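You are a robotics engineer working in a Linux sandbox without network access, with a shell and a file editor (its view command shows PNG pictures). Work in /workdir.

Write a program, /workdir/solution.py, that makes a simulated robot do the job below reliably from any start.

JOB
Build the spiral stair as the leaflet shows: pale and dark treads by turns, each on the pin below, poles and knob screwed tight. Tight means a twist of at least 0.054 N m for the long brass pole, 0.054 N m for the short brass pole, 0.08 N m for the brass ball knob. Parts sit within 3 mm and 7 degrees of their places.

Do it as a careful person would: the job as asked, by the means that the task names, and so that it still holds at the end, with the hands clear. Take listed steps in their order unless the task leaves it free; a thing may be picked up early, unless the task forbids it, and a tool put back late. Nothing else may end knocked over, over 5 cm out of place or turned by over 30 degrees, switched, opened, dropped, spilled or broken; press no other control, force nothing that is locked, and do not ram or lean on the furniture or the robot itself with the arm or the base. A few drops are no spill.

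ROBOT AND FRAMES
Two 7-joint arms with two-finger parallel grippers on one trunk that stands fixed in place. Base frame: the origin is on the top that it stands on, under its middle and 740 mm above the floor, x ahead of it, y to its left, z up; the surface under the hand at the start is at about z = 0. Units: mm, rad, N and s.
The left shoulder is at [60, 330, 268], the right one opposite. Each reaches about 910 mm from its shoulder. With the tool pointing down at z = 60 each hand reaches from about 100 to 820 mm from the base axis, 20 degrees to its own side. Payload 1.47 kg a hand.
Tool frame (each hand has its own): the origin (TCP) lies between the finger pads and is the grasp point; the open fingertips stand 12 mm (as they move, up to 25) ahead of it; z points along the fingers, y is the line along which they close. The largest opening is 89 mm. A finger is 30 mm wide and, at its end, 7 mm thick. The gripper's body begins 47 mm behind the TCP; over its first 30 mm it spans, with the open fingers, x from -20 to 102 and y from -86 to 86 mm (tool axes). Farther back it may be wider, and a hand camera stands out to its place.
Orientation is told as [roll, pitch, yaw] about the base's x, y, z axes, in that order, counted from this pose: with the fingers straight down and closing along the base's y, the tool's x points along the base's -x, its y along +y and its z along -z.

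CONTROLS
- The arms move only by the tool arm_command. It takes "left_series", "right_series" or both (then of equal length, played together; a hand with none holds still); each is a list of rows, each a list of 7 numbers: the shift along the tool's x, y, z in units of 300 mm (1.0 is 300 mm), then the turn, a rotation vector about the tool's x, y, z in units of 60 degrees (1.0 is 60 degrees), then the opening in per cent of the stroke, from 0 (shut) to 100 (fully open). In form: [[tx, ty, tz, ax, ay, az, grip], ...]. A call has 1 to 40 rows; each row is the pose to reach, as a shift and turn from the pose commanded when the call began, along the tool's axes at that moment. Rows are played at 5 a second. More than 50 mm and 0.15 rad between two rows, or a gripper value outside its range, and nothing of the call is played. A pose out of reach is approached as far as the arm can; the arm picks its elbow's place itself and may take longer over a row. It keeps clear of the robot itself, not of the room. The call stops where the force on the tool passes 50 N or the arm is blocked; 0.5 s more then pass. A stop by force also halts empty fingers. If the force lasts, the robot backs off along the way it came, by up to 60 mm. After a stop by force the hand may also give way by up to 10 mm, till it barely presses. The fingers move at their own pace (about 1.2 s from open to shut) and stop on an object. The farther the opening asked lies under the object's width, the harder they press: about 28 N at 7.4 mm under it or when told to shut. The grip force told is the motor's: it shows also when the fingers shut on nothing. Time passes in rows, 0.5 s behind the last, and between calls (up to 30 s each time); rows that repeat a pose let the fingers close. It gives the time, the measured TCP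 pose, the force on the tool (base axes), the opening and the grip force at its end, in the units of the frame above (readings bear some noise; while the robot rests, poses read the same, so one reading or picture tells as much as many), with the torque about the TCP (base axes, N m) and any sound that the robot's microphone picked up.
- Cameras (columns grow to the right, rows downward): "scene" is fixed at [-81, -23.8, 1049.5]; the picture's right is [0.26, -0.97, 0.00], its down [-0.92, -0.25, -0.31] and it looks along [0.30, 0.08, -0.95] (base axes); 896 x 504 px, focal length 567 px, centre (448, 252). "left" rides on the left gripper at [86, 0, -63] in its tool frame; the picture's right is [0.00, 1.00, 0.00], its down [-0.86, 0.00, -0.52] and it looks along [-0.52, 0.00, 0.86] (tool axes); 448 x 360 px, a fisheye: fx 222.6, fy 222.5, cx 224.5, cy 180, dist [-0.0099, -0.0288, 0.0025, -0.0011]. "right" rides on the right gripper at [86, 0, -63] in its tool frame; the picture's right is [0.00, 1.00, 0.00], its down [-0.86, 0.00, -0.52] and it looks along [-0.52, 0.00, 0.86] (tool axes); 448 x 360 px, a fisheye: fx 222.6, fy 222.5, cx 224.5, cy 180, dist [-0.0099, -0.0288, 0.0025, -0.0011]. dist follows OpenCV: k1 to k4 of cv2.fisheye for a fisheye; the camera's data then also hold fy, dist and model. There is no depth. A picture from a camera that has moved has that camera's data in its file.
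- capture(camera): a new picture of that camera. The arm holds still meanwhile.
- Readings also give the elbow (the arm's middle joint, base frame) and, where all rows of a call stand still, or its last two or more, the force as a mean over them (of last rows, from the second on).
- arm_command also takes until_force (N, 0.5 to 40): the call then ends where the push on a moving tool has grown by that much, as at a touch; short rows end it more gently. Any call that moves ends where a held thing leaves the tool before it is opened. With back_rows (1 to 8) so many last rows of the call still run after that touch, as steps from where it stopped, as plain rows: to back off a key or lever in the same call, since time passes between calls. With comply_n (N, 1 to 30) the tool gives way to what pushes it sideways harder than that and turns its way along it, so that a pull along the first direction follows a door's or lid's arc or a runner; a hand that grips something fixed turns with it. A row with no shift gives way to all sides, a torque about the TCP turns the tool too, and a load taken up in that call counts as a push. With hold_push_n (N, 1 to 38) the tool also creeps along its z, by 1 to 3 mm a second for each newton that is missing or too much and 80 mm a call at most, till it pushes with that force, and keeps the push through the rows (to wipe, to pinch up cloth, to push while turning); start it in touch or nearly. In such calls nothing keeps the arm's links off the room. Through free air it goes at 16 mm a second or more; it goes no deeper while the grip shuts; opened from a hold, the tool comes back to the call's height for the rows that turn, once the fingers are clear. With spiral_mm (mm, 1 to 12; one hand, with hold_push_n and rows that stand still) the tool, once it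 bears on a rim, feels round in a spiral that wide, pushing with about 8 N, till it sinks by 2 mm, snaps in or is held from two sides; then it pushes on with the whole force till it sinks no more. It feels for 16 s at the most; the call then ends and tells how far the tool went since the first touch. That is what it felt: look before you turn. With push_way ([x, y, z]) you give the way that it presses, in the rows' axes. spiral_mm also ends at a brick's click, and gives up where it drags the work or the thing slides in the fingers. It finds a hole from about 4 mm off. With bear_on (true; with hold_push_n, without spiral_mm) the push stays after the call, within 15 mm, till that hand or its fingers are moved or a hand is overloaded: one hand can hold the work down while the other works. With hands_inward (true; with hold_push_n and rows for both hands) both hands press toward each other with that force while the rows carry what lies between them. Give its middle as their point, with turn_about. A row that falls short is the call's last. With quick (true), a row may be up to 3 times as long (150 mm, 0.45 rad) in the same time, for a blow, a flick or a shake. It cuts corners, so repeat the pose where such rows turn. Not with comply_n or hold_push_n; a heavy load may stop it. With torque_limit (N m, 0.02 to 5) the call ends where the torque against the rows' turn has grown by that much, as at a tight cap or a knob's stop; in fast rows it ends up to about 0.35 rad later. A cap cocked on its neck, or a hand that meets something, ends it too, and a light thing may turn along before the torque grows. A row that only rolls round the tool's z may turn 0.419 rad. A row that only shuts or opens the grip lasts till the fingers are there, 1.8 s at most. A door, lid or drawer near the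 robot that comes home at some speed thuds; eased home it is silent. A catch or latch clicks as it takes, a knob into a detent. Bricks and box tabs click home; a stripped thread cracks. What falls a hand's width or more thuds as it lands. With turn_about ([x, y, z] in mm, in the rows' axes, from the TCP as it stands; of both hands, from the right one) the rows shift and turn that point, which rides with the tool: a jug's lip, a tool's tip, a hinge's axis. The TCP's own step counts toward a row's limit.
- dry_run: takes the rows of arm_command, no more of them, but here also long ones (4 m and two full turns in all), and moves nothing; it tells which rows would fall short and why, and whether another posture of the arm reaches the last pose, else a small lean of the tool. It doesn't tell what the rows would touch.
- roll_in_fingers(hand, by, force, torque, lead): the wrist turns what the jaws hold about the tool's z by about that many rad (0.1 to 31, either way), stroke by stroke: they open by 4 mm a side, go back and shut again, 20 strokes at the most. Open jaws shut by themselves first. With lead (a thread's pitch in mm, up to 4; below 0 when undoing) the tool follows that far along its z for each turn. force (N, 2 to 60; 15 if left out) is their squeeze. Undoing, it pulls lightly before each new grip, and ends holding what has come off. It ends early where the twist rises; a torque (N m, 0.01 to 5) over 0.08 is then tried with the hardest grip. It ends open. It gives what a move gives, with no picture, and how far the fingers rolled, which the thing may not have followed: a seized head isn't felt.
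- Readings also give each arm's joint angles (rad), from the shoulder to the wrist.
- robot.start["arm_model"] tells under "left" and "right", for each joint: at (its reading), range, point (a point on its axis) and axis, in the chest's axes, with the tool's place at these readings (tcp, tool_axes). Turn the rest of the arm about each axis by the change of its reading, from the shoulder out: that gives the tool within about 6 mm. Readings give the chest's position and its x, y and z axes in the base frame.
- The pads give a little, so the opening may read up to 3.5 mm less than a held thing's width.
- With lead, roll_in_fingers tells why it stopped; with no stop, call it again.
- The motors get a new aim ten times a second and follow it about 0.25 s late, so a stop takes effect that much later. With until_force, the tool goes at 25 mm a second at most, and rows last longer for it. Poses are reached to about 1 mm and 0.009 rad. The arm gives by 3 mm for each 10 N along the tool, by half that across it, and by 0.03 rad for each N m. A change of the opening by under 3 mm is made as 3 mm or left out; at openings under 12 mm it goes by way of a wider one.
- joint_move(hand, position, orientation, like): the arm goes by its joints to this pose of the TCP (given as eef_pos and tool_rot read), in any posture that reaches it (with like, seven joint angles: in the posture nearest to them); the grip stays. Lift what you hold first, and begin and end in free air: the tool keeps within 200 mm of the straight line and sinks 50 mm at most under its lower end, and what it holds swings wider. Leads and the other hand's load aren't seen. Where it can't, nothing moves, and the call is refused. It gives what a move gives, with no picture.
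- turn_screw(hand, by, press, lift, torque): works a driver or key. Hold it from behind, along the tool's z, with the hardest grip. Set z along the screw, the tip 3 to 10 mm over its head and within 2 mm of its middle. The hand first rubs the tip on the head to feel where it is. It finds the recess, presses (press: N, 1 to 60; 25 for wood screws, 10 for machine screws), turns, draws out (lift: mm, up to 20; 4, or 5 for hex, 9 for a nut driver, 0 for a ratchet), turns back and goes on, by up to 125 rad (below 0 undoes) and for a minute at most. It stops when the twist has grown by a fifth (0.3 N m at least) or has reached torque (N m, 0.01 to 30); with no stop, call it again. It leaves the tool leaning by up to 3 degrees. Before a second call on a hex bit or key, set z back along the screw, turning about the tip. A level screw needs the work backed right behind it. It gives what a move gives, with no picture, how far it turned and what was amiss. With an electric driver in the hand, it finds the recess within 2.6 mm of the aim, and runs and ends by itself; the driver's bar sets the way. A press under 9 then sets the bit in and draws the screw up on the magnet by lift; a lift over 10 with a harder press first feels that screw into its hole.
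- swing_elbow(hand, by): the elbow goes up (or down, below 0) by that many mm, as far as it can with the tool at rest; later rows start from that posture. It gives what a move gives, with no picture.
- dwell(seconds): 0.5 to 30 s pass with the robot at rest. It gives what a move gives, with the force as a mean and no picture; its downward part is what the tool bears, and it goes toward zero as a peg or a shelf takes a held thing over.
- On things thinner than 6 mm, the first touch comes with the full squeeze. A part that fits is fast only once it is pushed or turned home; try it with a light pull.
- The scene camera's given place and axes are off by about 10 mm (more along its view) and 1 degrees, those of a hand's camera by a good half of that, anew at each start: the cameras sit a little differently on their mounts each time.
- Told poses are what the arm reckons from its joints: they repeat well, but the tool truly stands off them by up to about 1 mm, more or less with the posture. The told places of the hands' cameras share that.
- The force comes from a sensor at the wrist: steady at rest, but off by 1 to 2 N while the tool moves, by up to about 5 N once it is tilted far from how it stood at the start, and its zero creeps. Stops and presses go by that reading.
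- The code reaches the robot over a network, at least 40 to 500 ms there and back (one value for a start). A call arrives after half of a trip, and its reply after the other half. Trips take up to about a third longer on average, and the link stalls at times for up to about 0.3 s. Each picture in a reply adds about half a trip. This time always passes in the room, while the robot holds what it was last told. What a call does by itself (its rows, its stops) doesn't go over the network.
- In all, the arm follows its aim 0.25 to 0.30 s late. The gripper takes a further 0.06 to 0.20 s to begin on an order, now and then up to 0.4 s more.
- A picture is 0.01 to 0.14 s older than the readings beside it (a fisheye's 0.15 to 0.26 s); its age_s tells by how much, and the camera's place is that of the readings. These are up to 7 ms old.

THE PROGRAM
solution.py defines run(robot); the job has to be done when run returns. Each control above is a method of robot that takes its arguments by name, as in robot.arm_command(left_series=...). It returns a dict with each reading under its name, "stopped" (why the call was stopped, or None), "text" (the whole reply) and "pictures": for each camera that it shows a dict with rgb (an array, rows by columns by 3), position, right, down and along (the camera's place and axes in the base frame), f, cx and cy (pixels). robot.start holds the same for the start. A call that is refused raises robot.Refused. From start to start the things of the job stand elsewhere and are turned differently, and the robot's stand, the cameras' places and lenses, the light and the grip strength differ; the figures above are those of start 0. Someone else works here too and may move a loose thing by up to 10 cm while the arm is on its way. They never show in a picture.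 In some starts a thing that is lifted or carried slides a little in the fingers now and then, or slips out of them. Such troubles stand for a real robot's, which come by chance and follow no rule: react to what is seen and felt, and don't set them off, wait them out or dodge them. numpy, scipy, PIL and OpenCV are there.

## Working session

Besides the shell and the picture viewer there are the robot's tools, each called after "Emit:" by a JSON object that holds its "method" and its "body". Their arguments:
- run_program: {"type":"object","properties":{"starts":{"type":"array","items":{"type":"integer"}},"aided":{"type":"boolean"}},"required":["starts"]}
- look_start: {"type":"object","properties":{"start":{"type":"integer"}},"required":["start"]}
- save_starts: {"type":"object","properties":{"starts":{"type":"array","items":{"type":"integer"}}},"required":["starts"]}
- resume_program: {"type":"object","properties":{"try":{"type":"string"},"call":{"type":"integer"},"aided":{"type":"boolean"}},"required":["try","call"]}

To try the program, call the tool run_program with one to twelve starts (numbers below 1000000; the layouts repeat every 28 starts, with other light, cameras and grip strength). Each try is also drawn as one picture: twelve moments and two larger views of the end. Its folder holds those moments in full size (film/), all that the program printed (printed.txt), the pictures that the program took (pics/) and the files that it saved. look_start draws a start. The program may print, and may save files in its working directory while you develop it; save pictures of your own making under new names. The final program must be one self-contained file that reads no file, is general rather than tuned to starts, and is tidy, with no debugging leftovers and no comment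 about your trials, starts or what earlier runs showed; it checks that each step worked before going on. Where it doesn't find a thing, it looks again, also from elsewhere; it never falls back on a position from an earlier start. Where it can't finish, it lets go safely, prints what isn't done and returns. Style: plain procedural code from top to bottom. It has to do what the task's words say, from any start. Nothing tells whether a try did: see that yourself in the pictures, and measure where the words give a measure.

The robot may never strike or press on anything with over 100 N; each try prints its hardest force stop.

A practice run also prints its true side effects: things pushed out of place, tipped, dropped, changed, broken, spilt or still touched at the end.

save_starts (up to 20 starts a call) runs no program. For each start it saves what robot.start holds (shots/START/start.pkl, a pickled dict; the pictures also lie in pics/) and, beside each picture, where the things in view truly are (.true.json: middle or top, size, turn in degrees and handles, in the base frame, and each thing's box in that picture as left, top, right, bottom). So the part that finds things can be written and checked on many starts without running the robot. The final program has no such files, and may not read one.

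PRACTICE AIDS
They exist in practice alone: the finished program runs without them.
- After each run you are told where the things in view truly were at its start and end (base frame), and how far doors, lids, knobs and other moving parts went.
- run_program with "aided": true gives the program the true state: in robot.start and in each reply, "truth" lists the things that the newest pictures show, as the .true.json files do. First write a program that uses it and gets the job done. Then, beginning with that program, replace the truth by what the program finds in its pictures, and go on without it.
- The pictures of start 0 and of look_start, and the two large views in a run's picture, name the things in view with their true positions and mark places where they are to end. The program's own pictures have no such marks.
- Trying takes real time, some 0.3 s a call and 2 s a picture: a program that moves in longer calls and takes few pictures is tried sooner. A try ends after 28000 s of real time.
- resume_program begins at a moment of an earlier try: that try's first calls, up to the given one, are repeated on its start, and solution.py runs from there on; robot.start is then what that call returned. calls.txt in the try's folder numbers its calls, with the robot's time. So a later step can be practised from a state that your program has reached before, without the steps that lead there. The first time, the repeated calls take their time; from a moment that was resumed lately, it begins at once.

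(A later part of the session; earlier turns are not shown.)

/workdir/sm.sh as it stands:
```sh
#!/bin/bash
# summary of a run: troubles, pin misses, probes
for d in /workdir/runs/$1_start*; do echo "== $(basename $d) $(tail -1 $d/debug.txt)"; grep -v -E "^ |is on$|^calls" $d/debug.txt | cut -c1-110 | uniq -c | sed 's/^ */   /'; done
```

Emit:
{"method": "run_program", "body": {"starts": [29,33,68,69,71,73,74,83,57,61,72,58], "aided": true}}

```text
start 29: the program ran to its end; ended at 1445 s after 574 calls; force stops 0; side effects: none; picture: runs/034_start29/film.png
truly, at the start (base frame, mm): pale maple tread middle [256.0, -372.0, 42.0], turned -15.0 degrees; dark walnut tread middle [256.0, 28.0, 42.0], turned -15.0 degrees; pale maple tread middle [361.0, -272.0, 42.0], turned -15.0 degrees; dark walnut tread middle [506.0, 182.0, 42.0], turned 158.0 degrees; pale maple tread middle [470.0, -31.0, 42.0], turned 101.0 degrees; dark walnut tread middle [173.0, -218.0, 35.0], turned 60.0 degrees; pale maple tread middle [256.0, 128.0, 42.0], turned -15.0 degrees; dark walnut tread middle [361.0, -372.0, 42.0], turned -15.0 degrees; pale maple tread middle [472.0, -181.0, 42.0], turned -73.0 degrees; dark walnut tread middle [361.0, 128.0, 42.0], turned -15.0 degrees; pale maple tread middle [361.0, 28.0, 42.0], turned -15.0 degrees; railed landing middle [492.0, -449.0, 45.0], turned -73.0 degrees; long brass pole middle [438.0, 215.0, 74.0], turned 90.0 degrees; short brass pole middle [382.0, 215.0, 58.0], turned 90.0 degrees; brass ball knob middle [316.0, 234.0, 21.0], turned 175.0 degrees; slate plinth middle [325.0, -130.0, 29.0], turned -90.0 degrees
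truly, at the end (base frame, mm): pale maple tread middle [324.0, -97.0, 240.0], turned 63.0 degrees; dark walnut tread middle [293.0, -129.0, 88.0], turned 151.0 degrees; pale maple tread middle [352.0, -112.0, 206.0], turned 3.0 degrees; dark walnut tread middle [310.0, -157.0, 122.0], turned -148.0 degrees; pale maple tread middle [297.0, -113.0, 71.0], turned 120.0 degrees; dark walnut tread middle [357.0, -128.0, 189.0], turned -27.0 degrees; pale maple tread middle [326.0, -161.0, 139.0], turned -117.0 degrees; dark walnut tread middle [340.0, -101.0, 223.0], turned 33.0 degrees; pale maple tread middle [353.0, -144.0, 172.0], turned -57.0 degrees; dark walnut tread middle [342.0, -156.0, 156.0], turned -87.0 degrees; pale maple tread middle [298.0, -145.0, 105.0], turned -178.0 degrees; railed landing middle [295.0, -102.0, 259.0], turned 93.0 degrees; short brass pole middle [325.0, -129.0, 206.0], turned 90.0 degrees; brass ball knob middle [325.0, -129.0, 261.0], turned -168.0 degrees; teal t-shirt middle [303.0, 395.0, 34.0], its own corners (two of the hem, then the upper outer ends) [[372.0, 395.0, 2.0], [316.0, 395.0, 1.0], [275.0, 489.0, 1.0], [362.0, 313.0, 5.0]], the middle of its top edge [212.0, 400.0, 2.0], 21% lying open; yellow duster middle [384.0, -645.0, 16.0], its own corners [[398.0, -672.0, 1.0], [309.0, -639.0, 1.0], [392.0, -696.0, 21.0], [520.0, -680.0, 1.0]], 28% lying open
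END calls 574 real 1742 left 0

start 33: the program ran to its end; ended at 1502 s after 659 calls; force stops 0; side effects: none; picture: runs/034_start33/film.png
truly, at the start (base frame, mm): pale maple tread middle [256.0, -422.0, 42.0], turned -15.0 degrees; dark walnut tread middle [256.0, -22.0, 42.0], turned -15.0 degrees; pale maple tread middle [361.0, -322.0, 42.0], turned -15.0 degrees; dark walnut tread middle [517.0, 99.0, 42.0], turned 141.0 degrees; pale maple tread middle [480.0, -23.0, 42.0], turned -64.0 degrees; dark walnut tread middle [173.0, -314.0, 38.0], turned -59.0 degrees; pale maple tread middle [256.0, 78.0, 42.0], turned -15.0 degrees; dark walnut tread middle [361.0, -422.0, 42.0], turned -15.0 degrees; pale maple tread middle [466.0, -322.0, 42.0], turned -15.0 degrees; dark walnut tread middle [361.0, 78.0, 42.0], turned -15.0 degrees; pale maple tread middle [361.0, -22.0, 42.0], turned -15.0 degrees; railed landing middle [480.0, -465.0, 45.0], turned -47.0 degrees; long brass pole middle [438.0, 165.0, 74.0], turned 90.0 degrees; short brass pole middle [382.0, 165.0, 58.0], turned 90.0 degrees; brass ball knob middle [316.0, 183.0, 21.0], turned 176.0 degrees; slate plinth middle [325.0, -180.0, 29.0], turned -90.0 degrees
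truly, at the end (base frame, mm): pale maple tread middle [324.0, -146.0, 240.0], turned 62.0 degrees; dark walnut tread middle [293.0, -178.0, 88.0], turned 150.0 degrees; pale maple tread middle [352.0, -194.0, 172.0], turned -59.0 degrees; dark walnut tread middle [340.0, -150.0, 223.0], turned 32.0 degrees; pale maple tread middle [325.0, -210.0, 139.0], turned -119.0 degrees; dark walnut tread middle [341.0, -206.0, 156.0], turned -89.0 degrees; pale maple tread middle [297.0, -162.0, 71.0], turned 120.0 degrees; dark walnut tread middle [357.0, -178.0, 189.0], turned -29.0 degrees; pale maple tread middle [352.0, -162.0, 206.0], turned 2.0 degrees; dark walnut tread middle [309.0, -206.0, 122.0], turned -149.0 degrees; pale maple tread middle [297.0, -194.0, 105.0], turned -179.0 degrees; railed landing middle [295.0, -150.0, 259.0], turned 92.0 degrees; short brass pole middle [324.0, -178.0, 206.0], turned 90.0 degrees; brass ball knob middle [324.0, -178.0, 261.0], turned -171.0 degrees; teal t-shirt middle [303.0, 345.0, 34.0], its own corners (two of the hem, then the upper outer ends) [[372.0, 345.0, 2.0], [316.0, 345.0, 1.0], [275.0, 439.0, 1.0], [362.0, 263.0, 5.0]], the middle of its top edge [212.0, 350.0, 2.0], 21% lying open; yellow duster middle [384.0, -695.0, 16.0], its own corners [[398.0, -722.0, 1.0], [309.0, -689.0, 1.0], [392.0, -746.0, 21.0], [520.0, -730.0, 1.0]], 28% lying open
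END calls 659 real 1822 left 0

start 68: the program ran to its end; ended at 1647 s after 680 calls; force stops 0; side effects: none; picture: runs/034_start68/film.png
truly, at the start (base frame, mm): pale maple tread middle [227.0, -333.0, 42.0], turned 23.0 degrees; dark walnut tread middle [256.0, 78.0, 42.0], turned -15.0 degrees; pale maple tread middle [361.0, -222.0, 42.0], turned -15.0 degrees; dark walnut tread middle [466.0, 178.0, 42.0], turned -15.0 degrees; pale maple tread middle [472.0, 2.0, 42.0], turned 146.0 degrees; dark walnut tread middle [252.0, -217.0, 42.0], turned -165.0 degrees; pale maple tread middle [256.0, 178.0, 42.0], turned -15.0 degrees; dark walnut tread middle [361.0, -322.0, 42.0], turned -15.0 degrees; pale maple tread middle [465.0, -132.0, 42.0], turned -122.0 degrees; dark walnut tread middle [361.0, 178.0, 42.0], turned -15.0 degrees; pale maple tread middle [361.0, 78.0, 42.0], turned -15.0 degrees; railed landing middle [471.0, -381.0, 45.0], turned 158.0 degrees; long brass pole middle [438.0, 265.0, 74.0], turned 90.0 degrees; short brass pole middle [382.0, 265.0, 58.0], turned 90.0 degrees; brass ball knob middle [342.0, 251.0, 21.0], turned 111.0 degrees; slate plinth middle [325.0, -80.0, 29.0], turned -90.0 degrees
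truly, at the end (base frame, mm): pale maple tread middle [324.0, -47.0, 240.0], turned 63.0 degrees; dark walnut tread middle [293.0, -79.0, 88.0], turned 151.0 degrees; pale maple tread middle [353.0, -95.0, 172.0], turned -58.0 degrees; dark walnut tread middle [357.0, -79.0, 189.0], turned -28.0 degrees; pale maple tread middle [353.0, -63.0, 206.0], turned 2.0 degrees; dark walnut tread middle [309.0, -107.0, 122.0], turned -148.0 degrees; pale maple tread middle [326.0, -111.0, 139.0], turned -118.0 degrees; dark walnut tread middle [340.0, -51.0, 223.0], turned 32.0 degrees; pale maple tread middle [297.0, -63.0, 71.0], turned 120.0 degrees; dark walnut tread middle [342.0, -107.0, 156.0], turned -88.0 degrees; pale maple tread middle [297.0, -95.0, 105.0], turned -179.0 degrees; railed landing middle [295.0, -52.0, 259.0], turned 93.0 degrees; short brass pole middle [325.0, -79.0, 206.0], turned 91.0 degrees; brass ball knob middle [325.0, -79.0, 261.0], turned -168.0 degrees; teal t-shirt middle [304.0, 445.0, 34.0], its own corners (two of the hem, then the upper outer ends) [[373.0, 445.0, 2.0], [316.0, 445.0, 1.0], [275.0, 539.0, 1.0], [363.0, 363.0, 5.0]], the middle of its top edge [213.0, 450.0, 2.0], 21% lying open; yellow duster middle [384.0, -595.0, 16.0], its own corners [[398.0, -623.0, 1.0], [309.0, -589.0, 1.0], [391.0, -646.0, 21.0], [520.0, -630.0, 1.0]], 28% lying open
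END calls 680 real 2071 left 0

start 69: the program ran to its end; ended at 1699 s after 684 calls; force stops 0; side effects: none; picture: runs/034_start69/film.png
truly, at the start (base frame, mm): pale maple tread middle [180.0, -282.0, 42.0], turned -135.0 degrees; dark walnut tread middle [117.0, 54.0, 37.0], turned -79.0 degrees; pale maple tread middle [311.0, -172.0, 42.0], turned -15.0 degrees; dark walnut tread middle [416.0, 228.0, 42.0], turned -15.0 degrees; pale maple tread middle [419.0, 115.0, 42.0], turned 99.0 degrees; dark walnut tread middle [114.0, -132.0, 38.0], turned -45.0 degrees; pale maple tread middle [224.0, 166.0, 42.0], turned -88.0 degrees; dark walnut tread middle [311.0, -272.0, 42.0], turned -15.0 degrees; pale maple tread middle [416.0, -172.0, 42.0], turned -15.0 degrees; dark walnut tread middle [311.0, 228.0, 42.0], turned -15.0 degrees; pale maple tread middle [311.0, 128.0, 42.0], turned -15.0 degrees; railed landing middle [424.0, -274.0, 45.0], turned -35.0 degrees; long brass pole middle [388.0, 315.0, 74.0], turned 90.0 degrees; short brass pole middle [332.0, 315.0, 58.0], turned 90.0 degrees; brass ball knob middle [211.0, 346.0, 21.0], turned -138.0 degrees; stair leaflet middle [589.0, -30.0, 133.0], turned -90.0 degrees
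truly, at the end (base frame, mm): pale maple tread middle [303.0, -45.0, 172.0], turned -58.0 degrees; dark walnut tread middle [292.0, -57.0, 156.0], turned -88.0 degrees; pale maple tread middle [248.0, -14.0, 71.0], turned 120.0 degrees; dark walnut tread middle [259.0, -58.0, 122.0], turned -148.0 degrees; pale maple tread middle [276.0, -62.0, 139.0], turned -118.0 degrees; dark walnut tread middle [307.0, -29.0, 189.0], turned -28.0 degrees; pale maple tread middle [274.0, 2.0, 240.0], turned 63.0 degrees; dark walnut tread middle [290.0, -1.0, 223.0], turned 33.0 degrees; pale maple tread middle [247.0, -46.0, 105.0], turned -179.0 degrees; dark walnut tread middle [243.0, -30.0, 88.0], turned 150.0 degrees; pale maple tread middle [302.0, -13.0, 206.0], turned 3.0 degrees; railed landing middle [245.0, -3.0, 259.0], turned 93.0 degrees; short brass pole middle [275.0, -30.0, 206.0], turned 83.0 degrees; brass ball knob middle [275.0, -30.0, 261.0], turned 164.0 degrees; teal t-shirt middle [254.0, 495.0, 34.0], its own corners (two of the hem, then the upper outer ends) [[323.0, 495.0, 2.0], [266.0, 495.0, 1.0], [225.0, 589.0, 1.0], [313.0, 413.0, 5.0]], the middle of its top edge [163.0, 500.0, 2.0], 21% lying open; yellow duster middle [334.0, -545.0, 16.0], its own corners [[348.0, -573.0, 1.0], [259.0, -539.0, 1.0], [341.0, -596.0, 21.0], [470.0, -580.0, 1.0]], 28% lying open
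END calls 684 real 2065 left 0

start 71: the program ran to its end; ended at 1424 s after 549 calls; force stops 0; side effects: none; picture: runs/034_start71/film.png
truly, at the start (base frame, mm): pale maple tread middle [151.0, -215.0, 34.0], turned 28.0 degrees; dark walnut tread middle [260.0, 170.0, 42.0], turned 107.0 degrees; pale maple tread middle [361.0, -122.0, 42.0], turned -15.0 degrees; dark walnut tread middle [466.0, 278.0, 42.0], turned -15.0 degrees; pale maple tread middle [465.0, 102.0, 42.0], turned 110.0 degrees; dark walnut tread middle [202.0, -117.0, 42.0], turned 80.0 degrees; pale maple tread middle [256.0, 278.0, 42.0], turned -15.0 degrees; dark walnut tread middle [337.0, -231.0, 42.0], turned 148.0 degrees; pale maple tread middle [466.0, -122.0, 42.0], turned -15.0 degrees; dark walnut tread middle [361.0, 278.0, 42.0], turned -15.0 degrees; pale maple tread middle [361.0, 178.0, 42.0], turned -15.0 degrees; railed landing middle [478.0, -268.0, 45.0], turned 26.0 degrees; long brass pole middle [438.0, 365.0, 74.0], turned 90.0 degrees; short brass pole middle [382.0, 365.0, 58.0], turned 90.0 degrees; brass ball knob middle [290.0, 365.0, 26.0], turned 90.0 degrees; stair leaflet middle [639.0, 21.0, 133.0], turned -92.0 degrees
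truly, at the end (base frame, mm): pale maple tread middle [325.0, 53.0, 240.0], turned 61.0 degrees; dark walnut tread middle [340.0, -7.0, 156.0], turned -89.0 degrees; pale maple tread middle [297.0, 36.0, 71.0], turned 120.0 degrees; dark walnut tread middle [340.0, 48.0, 223.0], turned 31.0 degrees; pale maple tread middle [296.0, 5.0, 105.0], turned -180.0 degrees; dark walnut tread middle [292.0, 20.0, 88.0], turned 150.0 degrees; pale maple tread middle [352.0, 36.0, 206.0], turned 1.0 degrees; dark walnut tread middle [308.0, -7.0, 122.0], turned -149.0 degrees; pale maple tread middle [324.0, -12.0, 139.0], turned -119.0 degrees; dark walnut tread middle [356.0, 20.0, 189.0], turned -29.0 degrees; pale maple tread middle [352.0, 4.0, 172.0], turned -59.0 degrees; railed landing middle [295.0, 48.0, 259.0], turned 91.0 degrees; short brass pole middle [324.0, 20.0, 206.0], turned 84.0 degrees; brass ball knob middle [324.0, 20.0, 261.0], turned 90.0 degrees; teal t-shirt middle [303.0, 545.0, 34.0], its own corners (two of the hem, then the upper outer ends) [[372.0, 545.0, 2.0], [316.0, 545.0, 1.0], [275.0, 639.0, 1.0], [362.0, 463.0, 5.0]], the middle of its top edge [212.0, 550.0, 2.0], 21% lying open; yellow duster middle [384.0, -495.0, 16.0], its own corners [[398.0, -522.0, 1.0], [309.0, -489.0, 1.0], [392.0, -546.0, 21.0], [520.0, -530.0, 1.0]], 28% lying open
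END calls 549 real 1800 left 0

start 73: the program ran to its end; ended at 1463 s after 588 calls; force stops 0; side effects: none; picture: runs/034_start73/film.png
truly, at the start (base frame, mm): pale maple tread middle [247.0, -344.0, 42.0], turned 173.0 degrees; dark walnut tread middle [256.0, 78.0, 42.0], turned -15.0 degrees; pale maple tread middle [361.0, -222.0, 42.0], turned -15.0 degrees; dark walnut tread middle [466.0, 178.0, 42.0], turned -15.0 degrees; pale maple tread middle [472.0, 47.0, 42.0], turned -93.0 degrees; dark walnut tread middle [152.0, -220.0, 32.0], turned 84.0 degrees; pale maple tread middle [256.0, 178.0, 42.0], turned -15.0 degrees; dark walnut tread middle [361.0, -322.0, 42.0], turned -15.0 degrees; pale maple tread middle [473.0, -217.0, 42.0], turned 171.0 degrees; dark walnut tread middle [361.0, 178.0, 42.0], turned -15.0 degrees; pale maple tread middle [361.0, 78.0, 42.0], turned -15.0 degrees; railed landing middle [508.0, -411.0, 45.0], turned -163.0 degrees; long brass pole middle [438.0, 265.0, 74.0], turned 90.0 degrees; short brass pole middle [382.0, 265.0, 58.0], turned 90.0 degrees; brass ball knob middle [295.0, 338.0, 16.0], turned 86.0 degrees; slate plinth middle [325.0, -80.0, 29.0], turned -90.0 degrees
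truly, at the end (base frame, mm): pale maple tread middle [353.0, -94.0, 172.0], turned -58.0 degrees; dark walnut tread middle [293.0, -79.0, 88.0], turned 150.0 degrees; pale maple tread middle [297.0, -63.0, 71.0], turned 120.0 degrees; dark walnut tread middle [357.0, -79.0, 189.0], turned -28.0 degrees; pale maple tread middle [325.0, -111.0, 139.0], turned -118.0 degrees; dark walnut tread middle [309.0, -107.0, 122.0], turned -148.0 degrees; pale maple tread middle [352.0, -63.0, 206.0], turned 2.0 degrees; dark walnut tread middle [340.0, -51.0, 223.0], turned 32.0 degrees; pale maple tread middle [324.0, -47.0, 240.0], turned 62.0 degrees; dark walnut tread middle [341.0, -106.0, 155.0], turned -88.0 degrees; pale maple tread middle [297.0, -95.0, 105.0], turned -179.0 degrees; railed landing middle [295.0, -51.0, 259.0], turned 92.0 degrees; short brass pole middle [324.0, -79.0, 206.0], turned 91.0 degrees; brass ball knob middle [324.0, -79.0, 261.0], turned 88.0 degrees; teal t-shirt middle [304.0, 445.0, 34.0], its own corners (two of the hem, then the upper outer ends) [[373.0, 445.0, 2.0], [316.0, 445.0, 1.0], [275.0, 539.0, 1.0], [363.0, 363.0, 5.0]], the middle of its top edge [213.0, 450.0, 2.0], 21% lying open; yellow duster middle [384.0, -595.0, 16.0], its own corners [[398.0, -623.0, 1.0], [309.0, -589.0, 1.0], [391.0, -646.0, 21.0], [520.0, -630.0, 1.0]], 28% lying open
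END calls 588 real 1797 left 0

start 74: the program ran to its end; ended at 1931 s after 823 calls; force stops 0; side effects: none; picture: runs/034_start74/film.png
truly, at the start (base frame, mm): pale maple tread middle [159.0, -231.0, 32.0], turned 179.0 degrees; dark walnut tread middle [256.0, 178.0, 42.0], turned -15.0 degrees; pale maple tread middle [361.0, -122.0, 42.0], turned -15.0 degrees; dark walnut tread middle [466.0, 278.0, 42.0], turned -15.0 degrees; pale maple tread middle [479.0, 179.0, 42.0], turned 5.0 degrees; dark walnut tread middle [171.0, -118.0, 38.0], turned -47.0 degrees; pale maple tread middle [256.0, 278.0, 42.0], turned -15.0 degrees; dark walnut tread middle [361.0, -222.0, 42.0], turned -15.0 degrees; pale maple tread middle [470.0, -149.0, 42.0], turned -146.0 degrees; dark walnut tread middle [361.0, 278.0, 42.0], turned -15.0 degrees; pale maple tread middle [361.0, 178.0, 42.0], turned -15.0 degrees; railed landing middle [282.0, -330.0, 45.0], turned 179.0 degrees; long brass pole middle [438.0, 365.0, 74.0], turned 90.0 degrees; short brass pole middle [382.0, 365.0, 58.0], turned 90.0 degrees; brass ball knob middle [319.0, 416.0, 21.0], turned 27.0 degrees; stair leaflet middle [639.0, 20.0, 133.0], turned -90.0 degrees
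truly, at the end (base frame, mm): pale maple tread middle [324.0, 52.0, 240.0], turned 62.0 degrees; dark walnut tread middle [292.0, 20.0, 88.0], turned 150.0 degrees; pale maple tread middle [297.0, 36.0, 71.0], turned 120.0 degrees; dark walnut tread middle [340.0, 48.0, 223.0], turned 32.0 degrees; pale maple tread middle [325.0, -12.0, 139.0], turned -118.0 degrees; dark walnut tread middle [341.0, -8.0, 156.0], turned -88.0 degrees; pale maple tread middle [352.0, 36.0, 206.0], turned 1.0 degrees; dark walnut tread middle [308.0, -8.0, 122.0], turned -149.0 degrees; pale maple tread middle [352.0, 4.0, 172.0], turned -58.0 degrees; dark walnut tread middle [356.0, 20.0, 189.0], turned -29.0 degrees; pale maple tread middle [297.0, 4.0, 105.0], turned -179.0 degrees; railed landing middle [294.0, 47.0, 259.0], turned 92.0 degrees; short brass pole middle [324.0, 19.0, 206.0], turned 91.0 degrees; brass ball knob middle [324.0, 19.0, 261.0], turned -166.0 degrees; teal t-shirt middle [303.0, 545.0, 34.0], its own corners (two of the hem, then the upper outer ends) [[372.0, 545.0, 2.0], [316.0, 545.0, 1.0], [275.0, 639.0, 1.0], [362.0, 463.0, 5.0]], the middle of its top edge [212.0, 550.0, 2.0], 21% lying open; yellow duster middle [384.0, -495.0, 16.0], its own corners [[398.0, -522.0, 1.0], [309.0, -489.0, 1.0], [392.0, -546.0, 21.0], [520.0, -530.0, 1.0]], 28% lying open
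END calls 823 real 2271 left 0

start 83: the program ran to its end; ended at 1785 s after 819 calls; force stops 0; side effects: none; picture: runs/034_start83/film.png
truly, at the start (base frame, mm): pale maple tread middle [157.0, -232.0, 37.0], turned 154.0 degrees; dark walnut tread middle [168.0, 116.0, 32.0], turned 92.0 degrees; pale maple tread middle [361.0, -122.0, 42.0], turned -15.0 degrees; dark walnut tread middle [464.0, 280.0, 42.0], turned -81.0 degrees; pale maple tread middle [476.0, 135.0, 42.0], turned -53.0 degrees; dark walnut tread middle [185.0, -129.0, 39.0], turned -91.0 degrees; pale maple tread middle [256.0, 278.0, 42.0], turned -15.0 degrees; dark walnut tread middle [288.0, -235.0, 42.0], turned 20.0 degrees; pale maple tread middle [466.0, -46.0, 42.0], turned -73.0 degrees; dark walnut tread middle [361.0, 278.0, 42.0], turned -15.0 degrees; pale maple tread middle [332.0, 170.0, 42.0], turned 45.0 degrees; railed landing middle [479.0, -246.0, 45.0], turned 167.0 degrees; long brass pole middle [438.0, 365.0, 74.0], turned 90.0 degrees; short brass pole middle [382.0, 365.0, 58.0], turned 90.0 degrees; brass ball knob middle [264.0, 357.0, 21.0], turned -154.0 degrees; slate plinth middle [325.0, 20.0, 29.0], turned -90.0 degrees
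truly, at the end (base frame, mm): pale maple tread middle [325.0, -11.0, 139.0], turned -118.0 degrees; dark walnut tread middle [308.0, -7.0, 122.0], turned -148.0 degrees; pale maple tread middle [296.0, 4.0, 105.0], turned -179.0 degrees; dark walnut tread middle [339.0, 49.0, 223.0], turned 33.0 degrees; pale maple tread middle [351.0, 37.0, 206.0], turned 3.0 degrees; dark walnut tread middle [292.0, 20.0, 88.0], turned 150.0 degrees; pale maple tread middle [323.0, 53.0, 240.0], turned 63.0 degrees; dark walnut tread middle [356.0, 21.0, 189.0], turned -28.0 degrees; pale maple tread middle [296.0, 36.0, 71.0], turned 120.0 degrees; dark walnut tread middle [341.0, -7.0, 156.0], turned -88.0 degrees; pale maple tread middle [352.0, 5.0, 172.0], turned -58.0 degrees; railed landing middle [294.0, 48.0, 259.0], turned 93.0 degrees; short brass pole middle [324.0, 20.0, 206.0], turned 84.0 degrees; brass ball knob middle [324.0, 20.0, 261.0], turned 167.0 degrees; teal t-shirt middle [303.0, 545.0, 34.0], its own corners (two of the hem, then the upper outer ends) [[372.0, 545.0, 2.0], [316.0, 545.0, 1.0], [275.0, 639.0, 1.0], [362.0, 463.0, 5.0]], the middle of its top edge [212.0, 550.0, 2.0], 21% lying open; yellow duster middle [384.0, -495.0, 16.0], its own corners [[398.0, -522.0, 1.0], [309.0, -489.0, 1.0], [392.0, -546.0, 21.0], [520.0, -530.0, 1.0]], 28% lying open
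END calls 819 real 2338 left 0

start 57: the program ran to its end; ended at 1851 s after 750 calls; force stops 0; side effects: none; picture: runs/034_start57/film.png
truly, at the start (base frame, mm): pale maple tread middle [256.0, -372.0, 42.0], turned -15.0 degrees; dark walnut tread middle [256.0, 28.0, 42.0], turned -15.0 degrees; pale maple tread middle [361.0, -272.0, 42.0], turned -15.0 degrees; dark walnut tread middle [506.0, 182.0, 42.0], turned 158.0 degrees; pale maple tread middle [470.0, -31.0, 42.0], turned 101.0 degrees; dark walnut tread middle [173.0, -218.0, 35.0], turned 60.0 degrees; pale maple tread middle [256.0, 128.0, 42.0], turned -15.0 degrees; dark walnut tread middle [361.0, -372.0, 42.0], turned -15.0 degrees; pale maple tread middle [472.0, -181.0, 42.0], turned -73.0 degrees; dark walnut tread middle [361.0, 128.0, 42.0], turned -15.0 degrees; pale maple tread middle [361.0, 28.0, 42.0], turned -15.0 degrees; railed landing middle [492.0, -449.0, 45.0], turned -73.0 degrees; long brass pole middle [438.0, 215.0, 74.0], turned 90.0 degrees; short brass pole middle [382.0, 215.0, 58.0], turned 90.0 degrees; brass ball knob middle [316.0, 234.0, 21.0], turned 175.0 degrees; slate plinth middle [325.0, -130.0, 29.0], turned -90.0 degrees
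truly, at the end (base frame, mm): pale maple tread middle [324.0, -96.0, 240.0], turned 62.0 degrees; dark walnut tread middle [293.0, -129.0, 88.0], turned 150.0 degrees; pale maple tread middle [352.0, -112.0, 206.0], turned 2.0 degrees; dark walnut tread middle [309.0, -157.0, 122.0], turned -148.0 degrees; pale maple tread middle [325.0, -161.0, 139.0], turned -118.0 degrees; dark walnut tread middle [341.0, -156.0, 156.0], turned -88.0 degrees; pale maple tread middle [353.0, -144.0, 172.0], turned -58.0 degrees; dark walnut tread middle [340.0, -101.0, 223.0], turned 32.0 degrees; pale maple tread middle [297.0, -113.0, 71.0], turned 120.0 degrees; dark walnut tread middle [357.0, -128.0, 189.0], turned -28.0 degrees; pale maple tread middle [297.0, -145.0, 105.0], turned -179.0 degrees; railed landing middle [295.0, -101.0, 259.0], turned 92.0 degrees; short brass pole middle [324.0, -129.0, 206.0], turned 88.0 degrees; brass ball knob middle [324.0, -129.0, 261.0], turned 159.0 degrees; teal t-shirt middle [303.0, 395.0, 34.0], its own corners (two of the hem, then the upper outer ends) [[372.0, 395.0, 2.0], [316.0, 395.0, 1.0], [275.0, 489.0, 1.0], [362.0, 313.0, 5.0]], the middle of its top edge [212.0, 400.0, 2.0], 21% lying open; yellow duster middle [384.0, -645.0, 16.0], its own corners [[398.0, -672.0, 1.0], [309.0, -639.0, 1.0], [392.0, -696.0, 21.0], [520.0, -680.0, 1.0]], 28% lying open
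END calls 750 real 2265 left 0

start 61: the program ran to its end; ended at 1480 s after 637 calls; force stops 0; side effects: none; picture: runs/034_start61/film.png
truly, at the start (base frame, mm): pale maple tread middle [256.0, -422.0, 42.0], turned -15.0 degrees; dark walnut tread middle [256.0, -22.0, 42.0], turned -15.0 degrees; pale maple tread middle [361.0, -322.0, 42.0], turned -15.0 degrees; dark walnut tread middle [517.0, 99.0, 42.0], turned 141.0 degrees; pale maple tread middle [480.0, -23.0, 42.0], turned -64.0 degrees; dark walnut tread middle [173.0, -314.0, 38.0], turned -59.0 degrees; pale maple tread middle [256.0, 78.0, 42.0], turned -15.0 degrees; dark walnut tread middle [361.0, -422.0, 42.0], turned -15.0 degrees; pale maple tread middle [466.0, -322.0, 42.0], turned -15.0 degrees; dark walnut tread middle [361.0, 78.0, 42.0], turned -15.0 degrees; pale maple tread middle [361.0, -22.0, 42.0], turned -15.0 degrees; railed landing middle [480.0, -465.0, 45.0], turned -47.0 degrees; long brass pole middle [438.0, 165.0, 74.0], turned 90.0 degrees; short brass pole middle [382.0, 165.0, 58.0], turned 90.0 degrees; brass ball knob middle [316.0, 183.0, 21.0], turned 176.0 degrees; stair leaflet middle [639.0, -179.0, 133.0], turned -89.0 degrees
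truly, at the end (base frame, mm): pale maple tread middle [325.0, -146.0, 240.0], turned 62.0 degrees; dark walnut tread middle [293.0, -179.0, 88.0], turned 150.0 degrees; pale maple tread middle [353.0, -194.0, 172.0], turned -58.0 degrees; dark walnut tread middle [341.0, -151.0, 223.0], turned 32.0 degrees; pale maple tread middle [326.0, -211.0, 139.0], turned -118.0 degrees; dark walnut tread middle [342.0, -206.0, 156.0], turned -88.0 degrees; pale maple tread middle [298.0, -163.0, 71.0], turned 120.0 degrees; dark walnut tread middle [357.0, -178.0, 189.0], turned -29.0 degrees; pale maple tread middle [353.0, -162.0, 206.0], turned 1.0 degrees; dark walnut tread middle [309.0, -206.0, 122.0], turned -148.0 degrees; pale maple tread middle [298.0, -195.0, 105.0], turned -179.0 degrees; railed landing middle [295.0, -151.0, 259.0], turned 92.0 degrees; short brass pole middle [325.0, -179.0, 206.0], turned 88.0 degrees; brass ball knob middle [325.0, -179.0, 261.0], turned -172.0 degrees; teal t-shirt middle [303.0, 345.0, 34.0], its own corners (two of the hem, then the upper outer ends) [[372.0, 345.0, 2.0], [316.0, 345.0, 1.0], [275.0, 439.0, 1.0], [362.0, 263.0, 5.0]], the middle of its top edge [212.0, 350.0, 2.0], 21% lying open; yellow duster middle [384.0, -695.0, 16.0], its own corners [[398.0, -722.0, 1.0], [309.0, -689.0, 1.0], [392.0, -746.0, 21.0], [520.0, -730.0, 1.0]], 28% lying open
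END calls 637 real 1816 left 0

start 72: the program ran to its end; ended at 1813 s after 826 calls; force stops 0; side effects: none; picture: runs/034_start72/film.png
truly, at the start (base frame, mm): pale maple tread middle [187.0, -332.0, 40.0], turned -101.0 degrees; dark walnut tread middle [256.0, 78.0, 42.0], turned -15.0 degrees; pale maple tread middle [361.0, -222.0, 42.0], turned -15.0 degrees; dark walnut tread middle [466.0, 178.0, 42.0], turned -15.0 degrees; pale maple tread middle [466.0, 78.0, 42.0], turned -15.0 degrees; dark walnut tread middle [176.0, -196.0, 39.0], turned -9.0 degrees; pale maple tread middle [256.0, 178.0, 42.0], turned -15.0 degrees; dark walnut tread middle [361.0, -322.0, 42.0], turned -15.0 degrees; pale maple tread middle [466.0, -222.0, 42.0], turned -15.0 degrees; dark walnut tread middle [361.0, 178.0, 42.0], turned -15.0 degrees; pale maple tread middle [363.0, 57.0, 42.0], turned -96.0 degrees; railed landing middle [511.0, -415.0, 45.0], turned -20.0 degrees; long brass pole middle [438.0, 265.0, 74.0], turned 90.0 degrees; short brass pole middle [382.0, 265.0, 58.0], turned 90.0 degrees; brass ball knob middle [266.0, 300.0, 21.0], turned -87.0 degrees; stair leaflet middle [639.0, -80.0, 133.0], turned -90.0 degrees
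truly, at the end (base frame, mm): pale maple tread middle [323.0, -47.0, 240.0], turned 63.0 degrees; dark walnut tread middle [309.0, -107.0, 122.0], turned -148.0 degrees; pale maple tread middle [297.0, -64.0, 71.0], turned 120.0 degrees; dark walnut tread middle [340.0, -51.0, 223.0], turned 33.0 degrees; pale maple tread middle [353.0, -94.0, 172.0], turned -57.0 degrees; dark walnut tread middle [293.0, -80.0, 88.0], turned 151.0 degrees; pale maple tread middle [352.0, -62.0, 206.0], turned 3.0 degrees; dark walnut tread middle [342.0, -106.0, 156.0], turned -87.0 degrees; pale maple tread middle [326.0, -111.0, 139.0], turned -117.0 degrees; dark walnut tread middle [357.0, -78.0, 189.0], turned -27.0 degrees; pale maple tread middle [297.0, -96.0, 105.0], turned -178.0 degrees; railed landing middle [294.0, -52.0, 259.0], turned 94.0 degrees; short brass pole middle [325.0, -79.0, 206.0], turned 91.0 degrees; brass ball knob middle [325.0, -79.0, 261.0], turned -172.0 degrees; teal t-shirt middle [303.0, 445.0, 34.0], its own corners (two of the hem, then the upper outer ends) [[372.0, 445.0, 2.0], [316.0, 445.0, 1.0], [275.0, 539.0, 1.0], [362.0, 363.0, 5.0]], the middle of its top edge [212.0, 450.0, 2.0], 21% lying open; yellow duster middle [384.0, -595.0, 16.0], its own corners [[398.0, -622.0, 1.0], [309.0, -589.0, 1.0], [392.0, -646.0, 21.0], [520.0, -630.0, 1.0]], 28% lying open
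END calls 826 real 2169 left 0

start 58: the program ran to its end; ended at 1737 s after 635 calls; force stops 0; side effects: none; picture: runs/034_start58/film.png
truly, at the start (base frame, mm): pale maple tread middle [236.0, -352.0, 42.0], turned 117.0 degrees; dark walnut tread middle [256.0, 78.0, 42.0], turned -15.0 degrees; pale maple tread middle [361.0, -222.0, 42.0], turned -15.0 degrees; dark walnut tread middle [506.0, 216.0, 42.0], turned -178.0 degrees; pale maple tread middle [469.0, 24.0, 42.0], turned -134.0 degrees; dark walnut tread middle [181.0, -225.0, 40.0], turned -144.0 degrees; pale maple tread middle [256.0, 178.0, 42.0], turned -15.0 degrees; dark walnut tread middle [361.0, -322.0, 42.0], turned -15.0 degrees; pale maple tread middle [466.0, -222.0, 42.0], turned -15.0 degrees; dark walnut tread middle [361.0, 178.0, 42.0], turned -15.0 degrees; pale maple tread middle [361.0, 78.0, 42.0], turned -15.0 degrees; railed landing middle [474.0, -324.0, 45.0], turned -35.0 degrees; long brass pole middle [438.0, 265.0, 74.0], turned 90.0 degrees; short brass pole middle [382.0, 265.0, 58.0], turned 90.0 degrees; brass ball knob middle [303.0, 249.0, 21.0], turned -103.0 degrees; slate plinth middle [325.0, -80.0, 29.0], turned -90.0 degrees
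truly, at the end (base frame, mm): pale maple tread middle [324.0, -47.0, 240.0], turned 63.0 degrees; dark walnut tread middle [309.0, -108.0, 122.0], turned -148.0 degrees; pale maple tread middle [297.0, -64.0, 71.0], turned 120.0 degrees; dark walnut tread middle [341.0, -107.0, 156.0], turned -88.0 degrees; pale maple tread middle [353.0, -95.0, 172.0], turned -58.0 degrees; dark walnut tread middle [293.0, -80.0, 88.0], turned 150.0 degrees; pale maple tread middle [352.0, -63.0, 206.0], turned 2.0 degrees; dark walnut tread middle [357.0, -79.0, 189.0], turned -28.0 degrees; pale maple tread middle [297.0, -96.0, 105.0], turned -179.0 degrees; dark walnut tread middle [340.0, -51.0, 223.0], turned 32.0 degrees; pale maple tread middle [325.0, -112.0, 139.0], turned -118.0 degrees; railed landing middle [295.0, -52.0, 259.0], turned 93.0 degrees; short brass pole middle [325.0, -80.0, 206.0], turned 90.0 degrees; brass ball knob middle [325.0, -80.0, 261.0], turned 165.0 degrees; teal t-shirt middle [304.0, 445.0, 34.0], its own corners (two of the hem, then the upper outer ends) [[373.0, 445.0, 2.0], [316.0, 445.0, 1.0], [275.0, 539.0, 1.0], [363.0, 363.0, 5.0]], the middle of its top edge [213.0, 450.0, 2.0], 21% lying open; yellow duster middle [384.0, -595.0, 16.0], its own corners [[398.0, -623.0, 1.0], [309.0, -589.0, 1.0], [391.0, -646.0, 21.0], [520.0, -630.0, 1.0]], 28% lying open
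END calls 635 real 2332 left 0
```

```bash
cd /workdir; ./sm.sh 034 | cut -c1-220 | head -120
```

```text
== 034_start29 calls 574 real 1742 robot 1444.8
== 034_start33 calls 659 real 1822 robot 1502.4
   1 tread 2: it is no longer where it was
== 034_start57 calls 750 real 2265 robot 1851.0
   1 long pole: the long pole slipped out of the fingers
   1 tread 6: it does not go on; lining it up again
   1 landing: the landing slipped out of the fingers
== 034_start58 calls 635 real 2332 robot 1736.7
   1 tread 11: it is no longer where it was
== 034_start61 calls 637 real 1816 robot 1479.6
== 034_start68 calls 680 real 2071 robot 1647.1
== 034_start69 calls 684 real 2065 robot 1699.0
== 034_start71 calls 549 real 1800 robot 1423.7
== 034_start72 calls 826 real 2169 robot 1812.6
   2 tread 2: the tread slipped out of the fingers
   1 tread 7: the tread slipped out of the fingers
   1 tread 9: the tread slipped out of the fingers
== 034_start73 calls 588 real 1797 robot 1463.0
== 034_start74 calls 823 real 2271 robot 1930.6
   1 tread 1: the tread slipped out of the fingers
   1 tread 5: it is no longer where it was
   1 tread 9: the tread slipped out of the fingers
== 034_start83 calls 819 real 2338 robot 1784.9
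   2 tread 8: the tread slipped out of the fingers
   1 tread 9: the tread slipped out of the fingers
```

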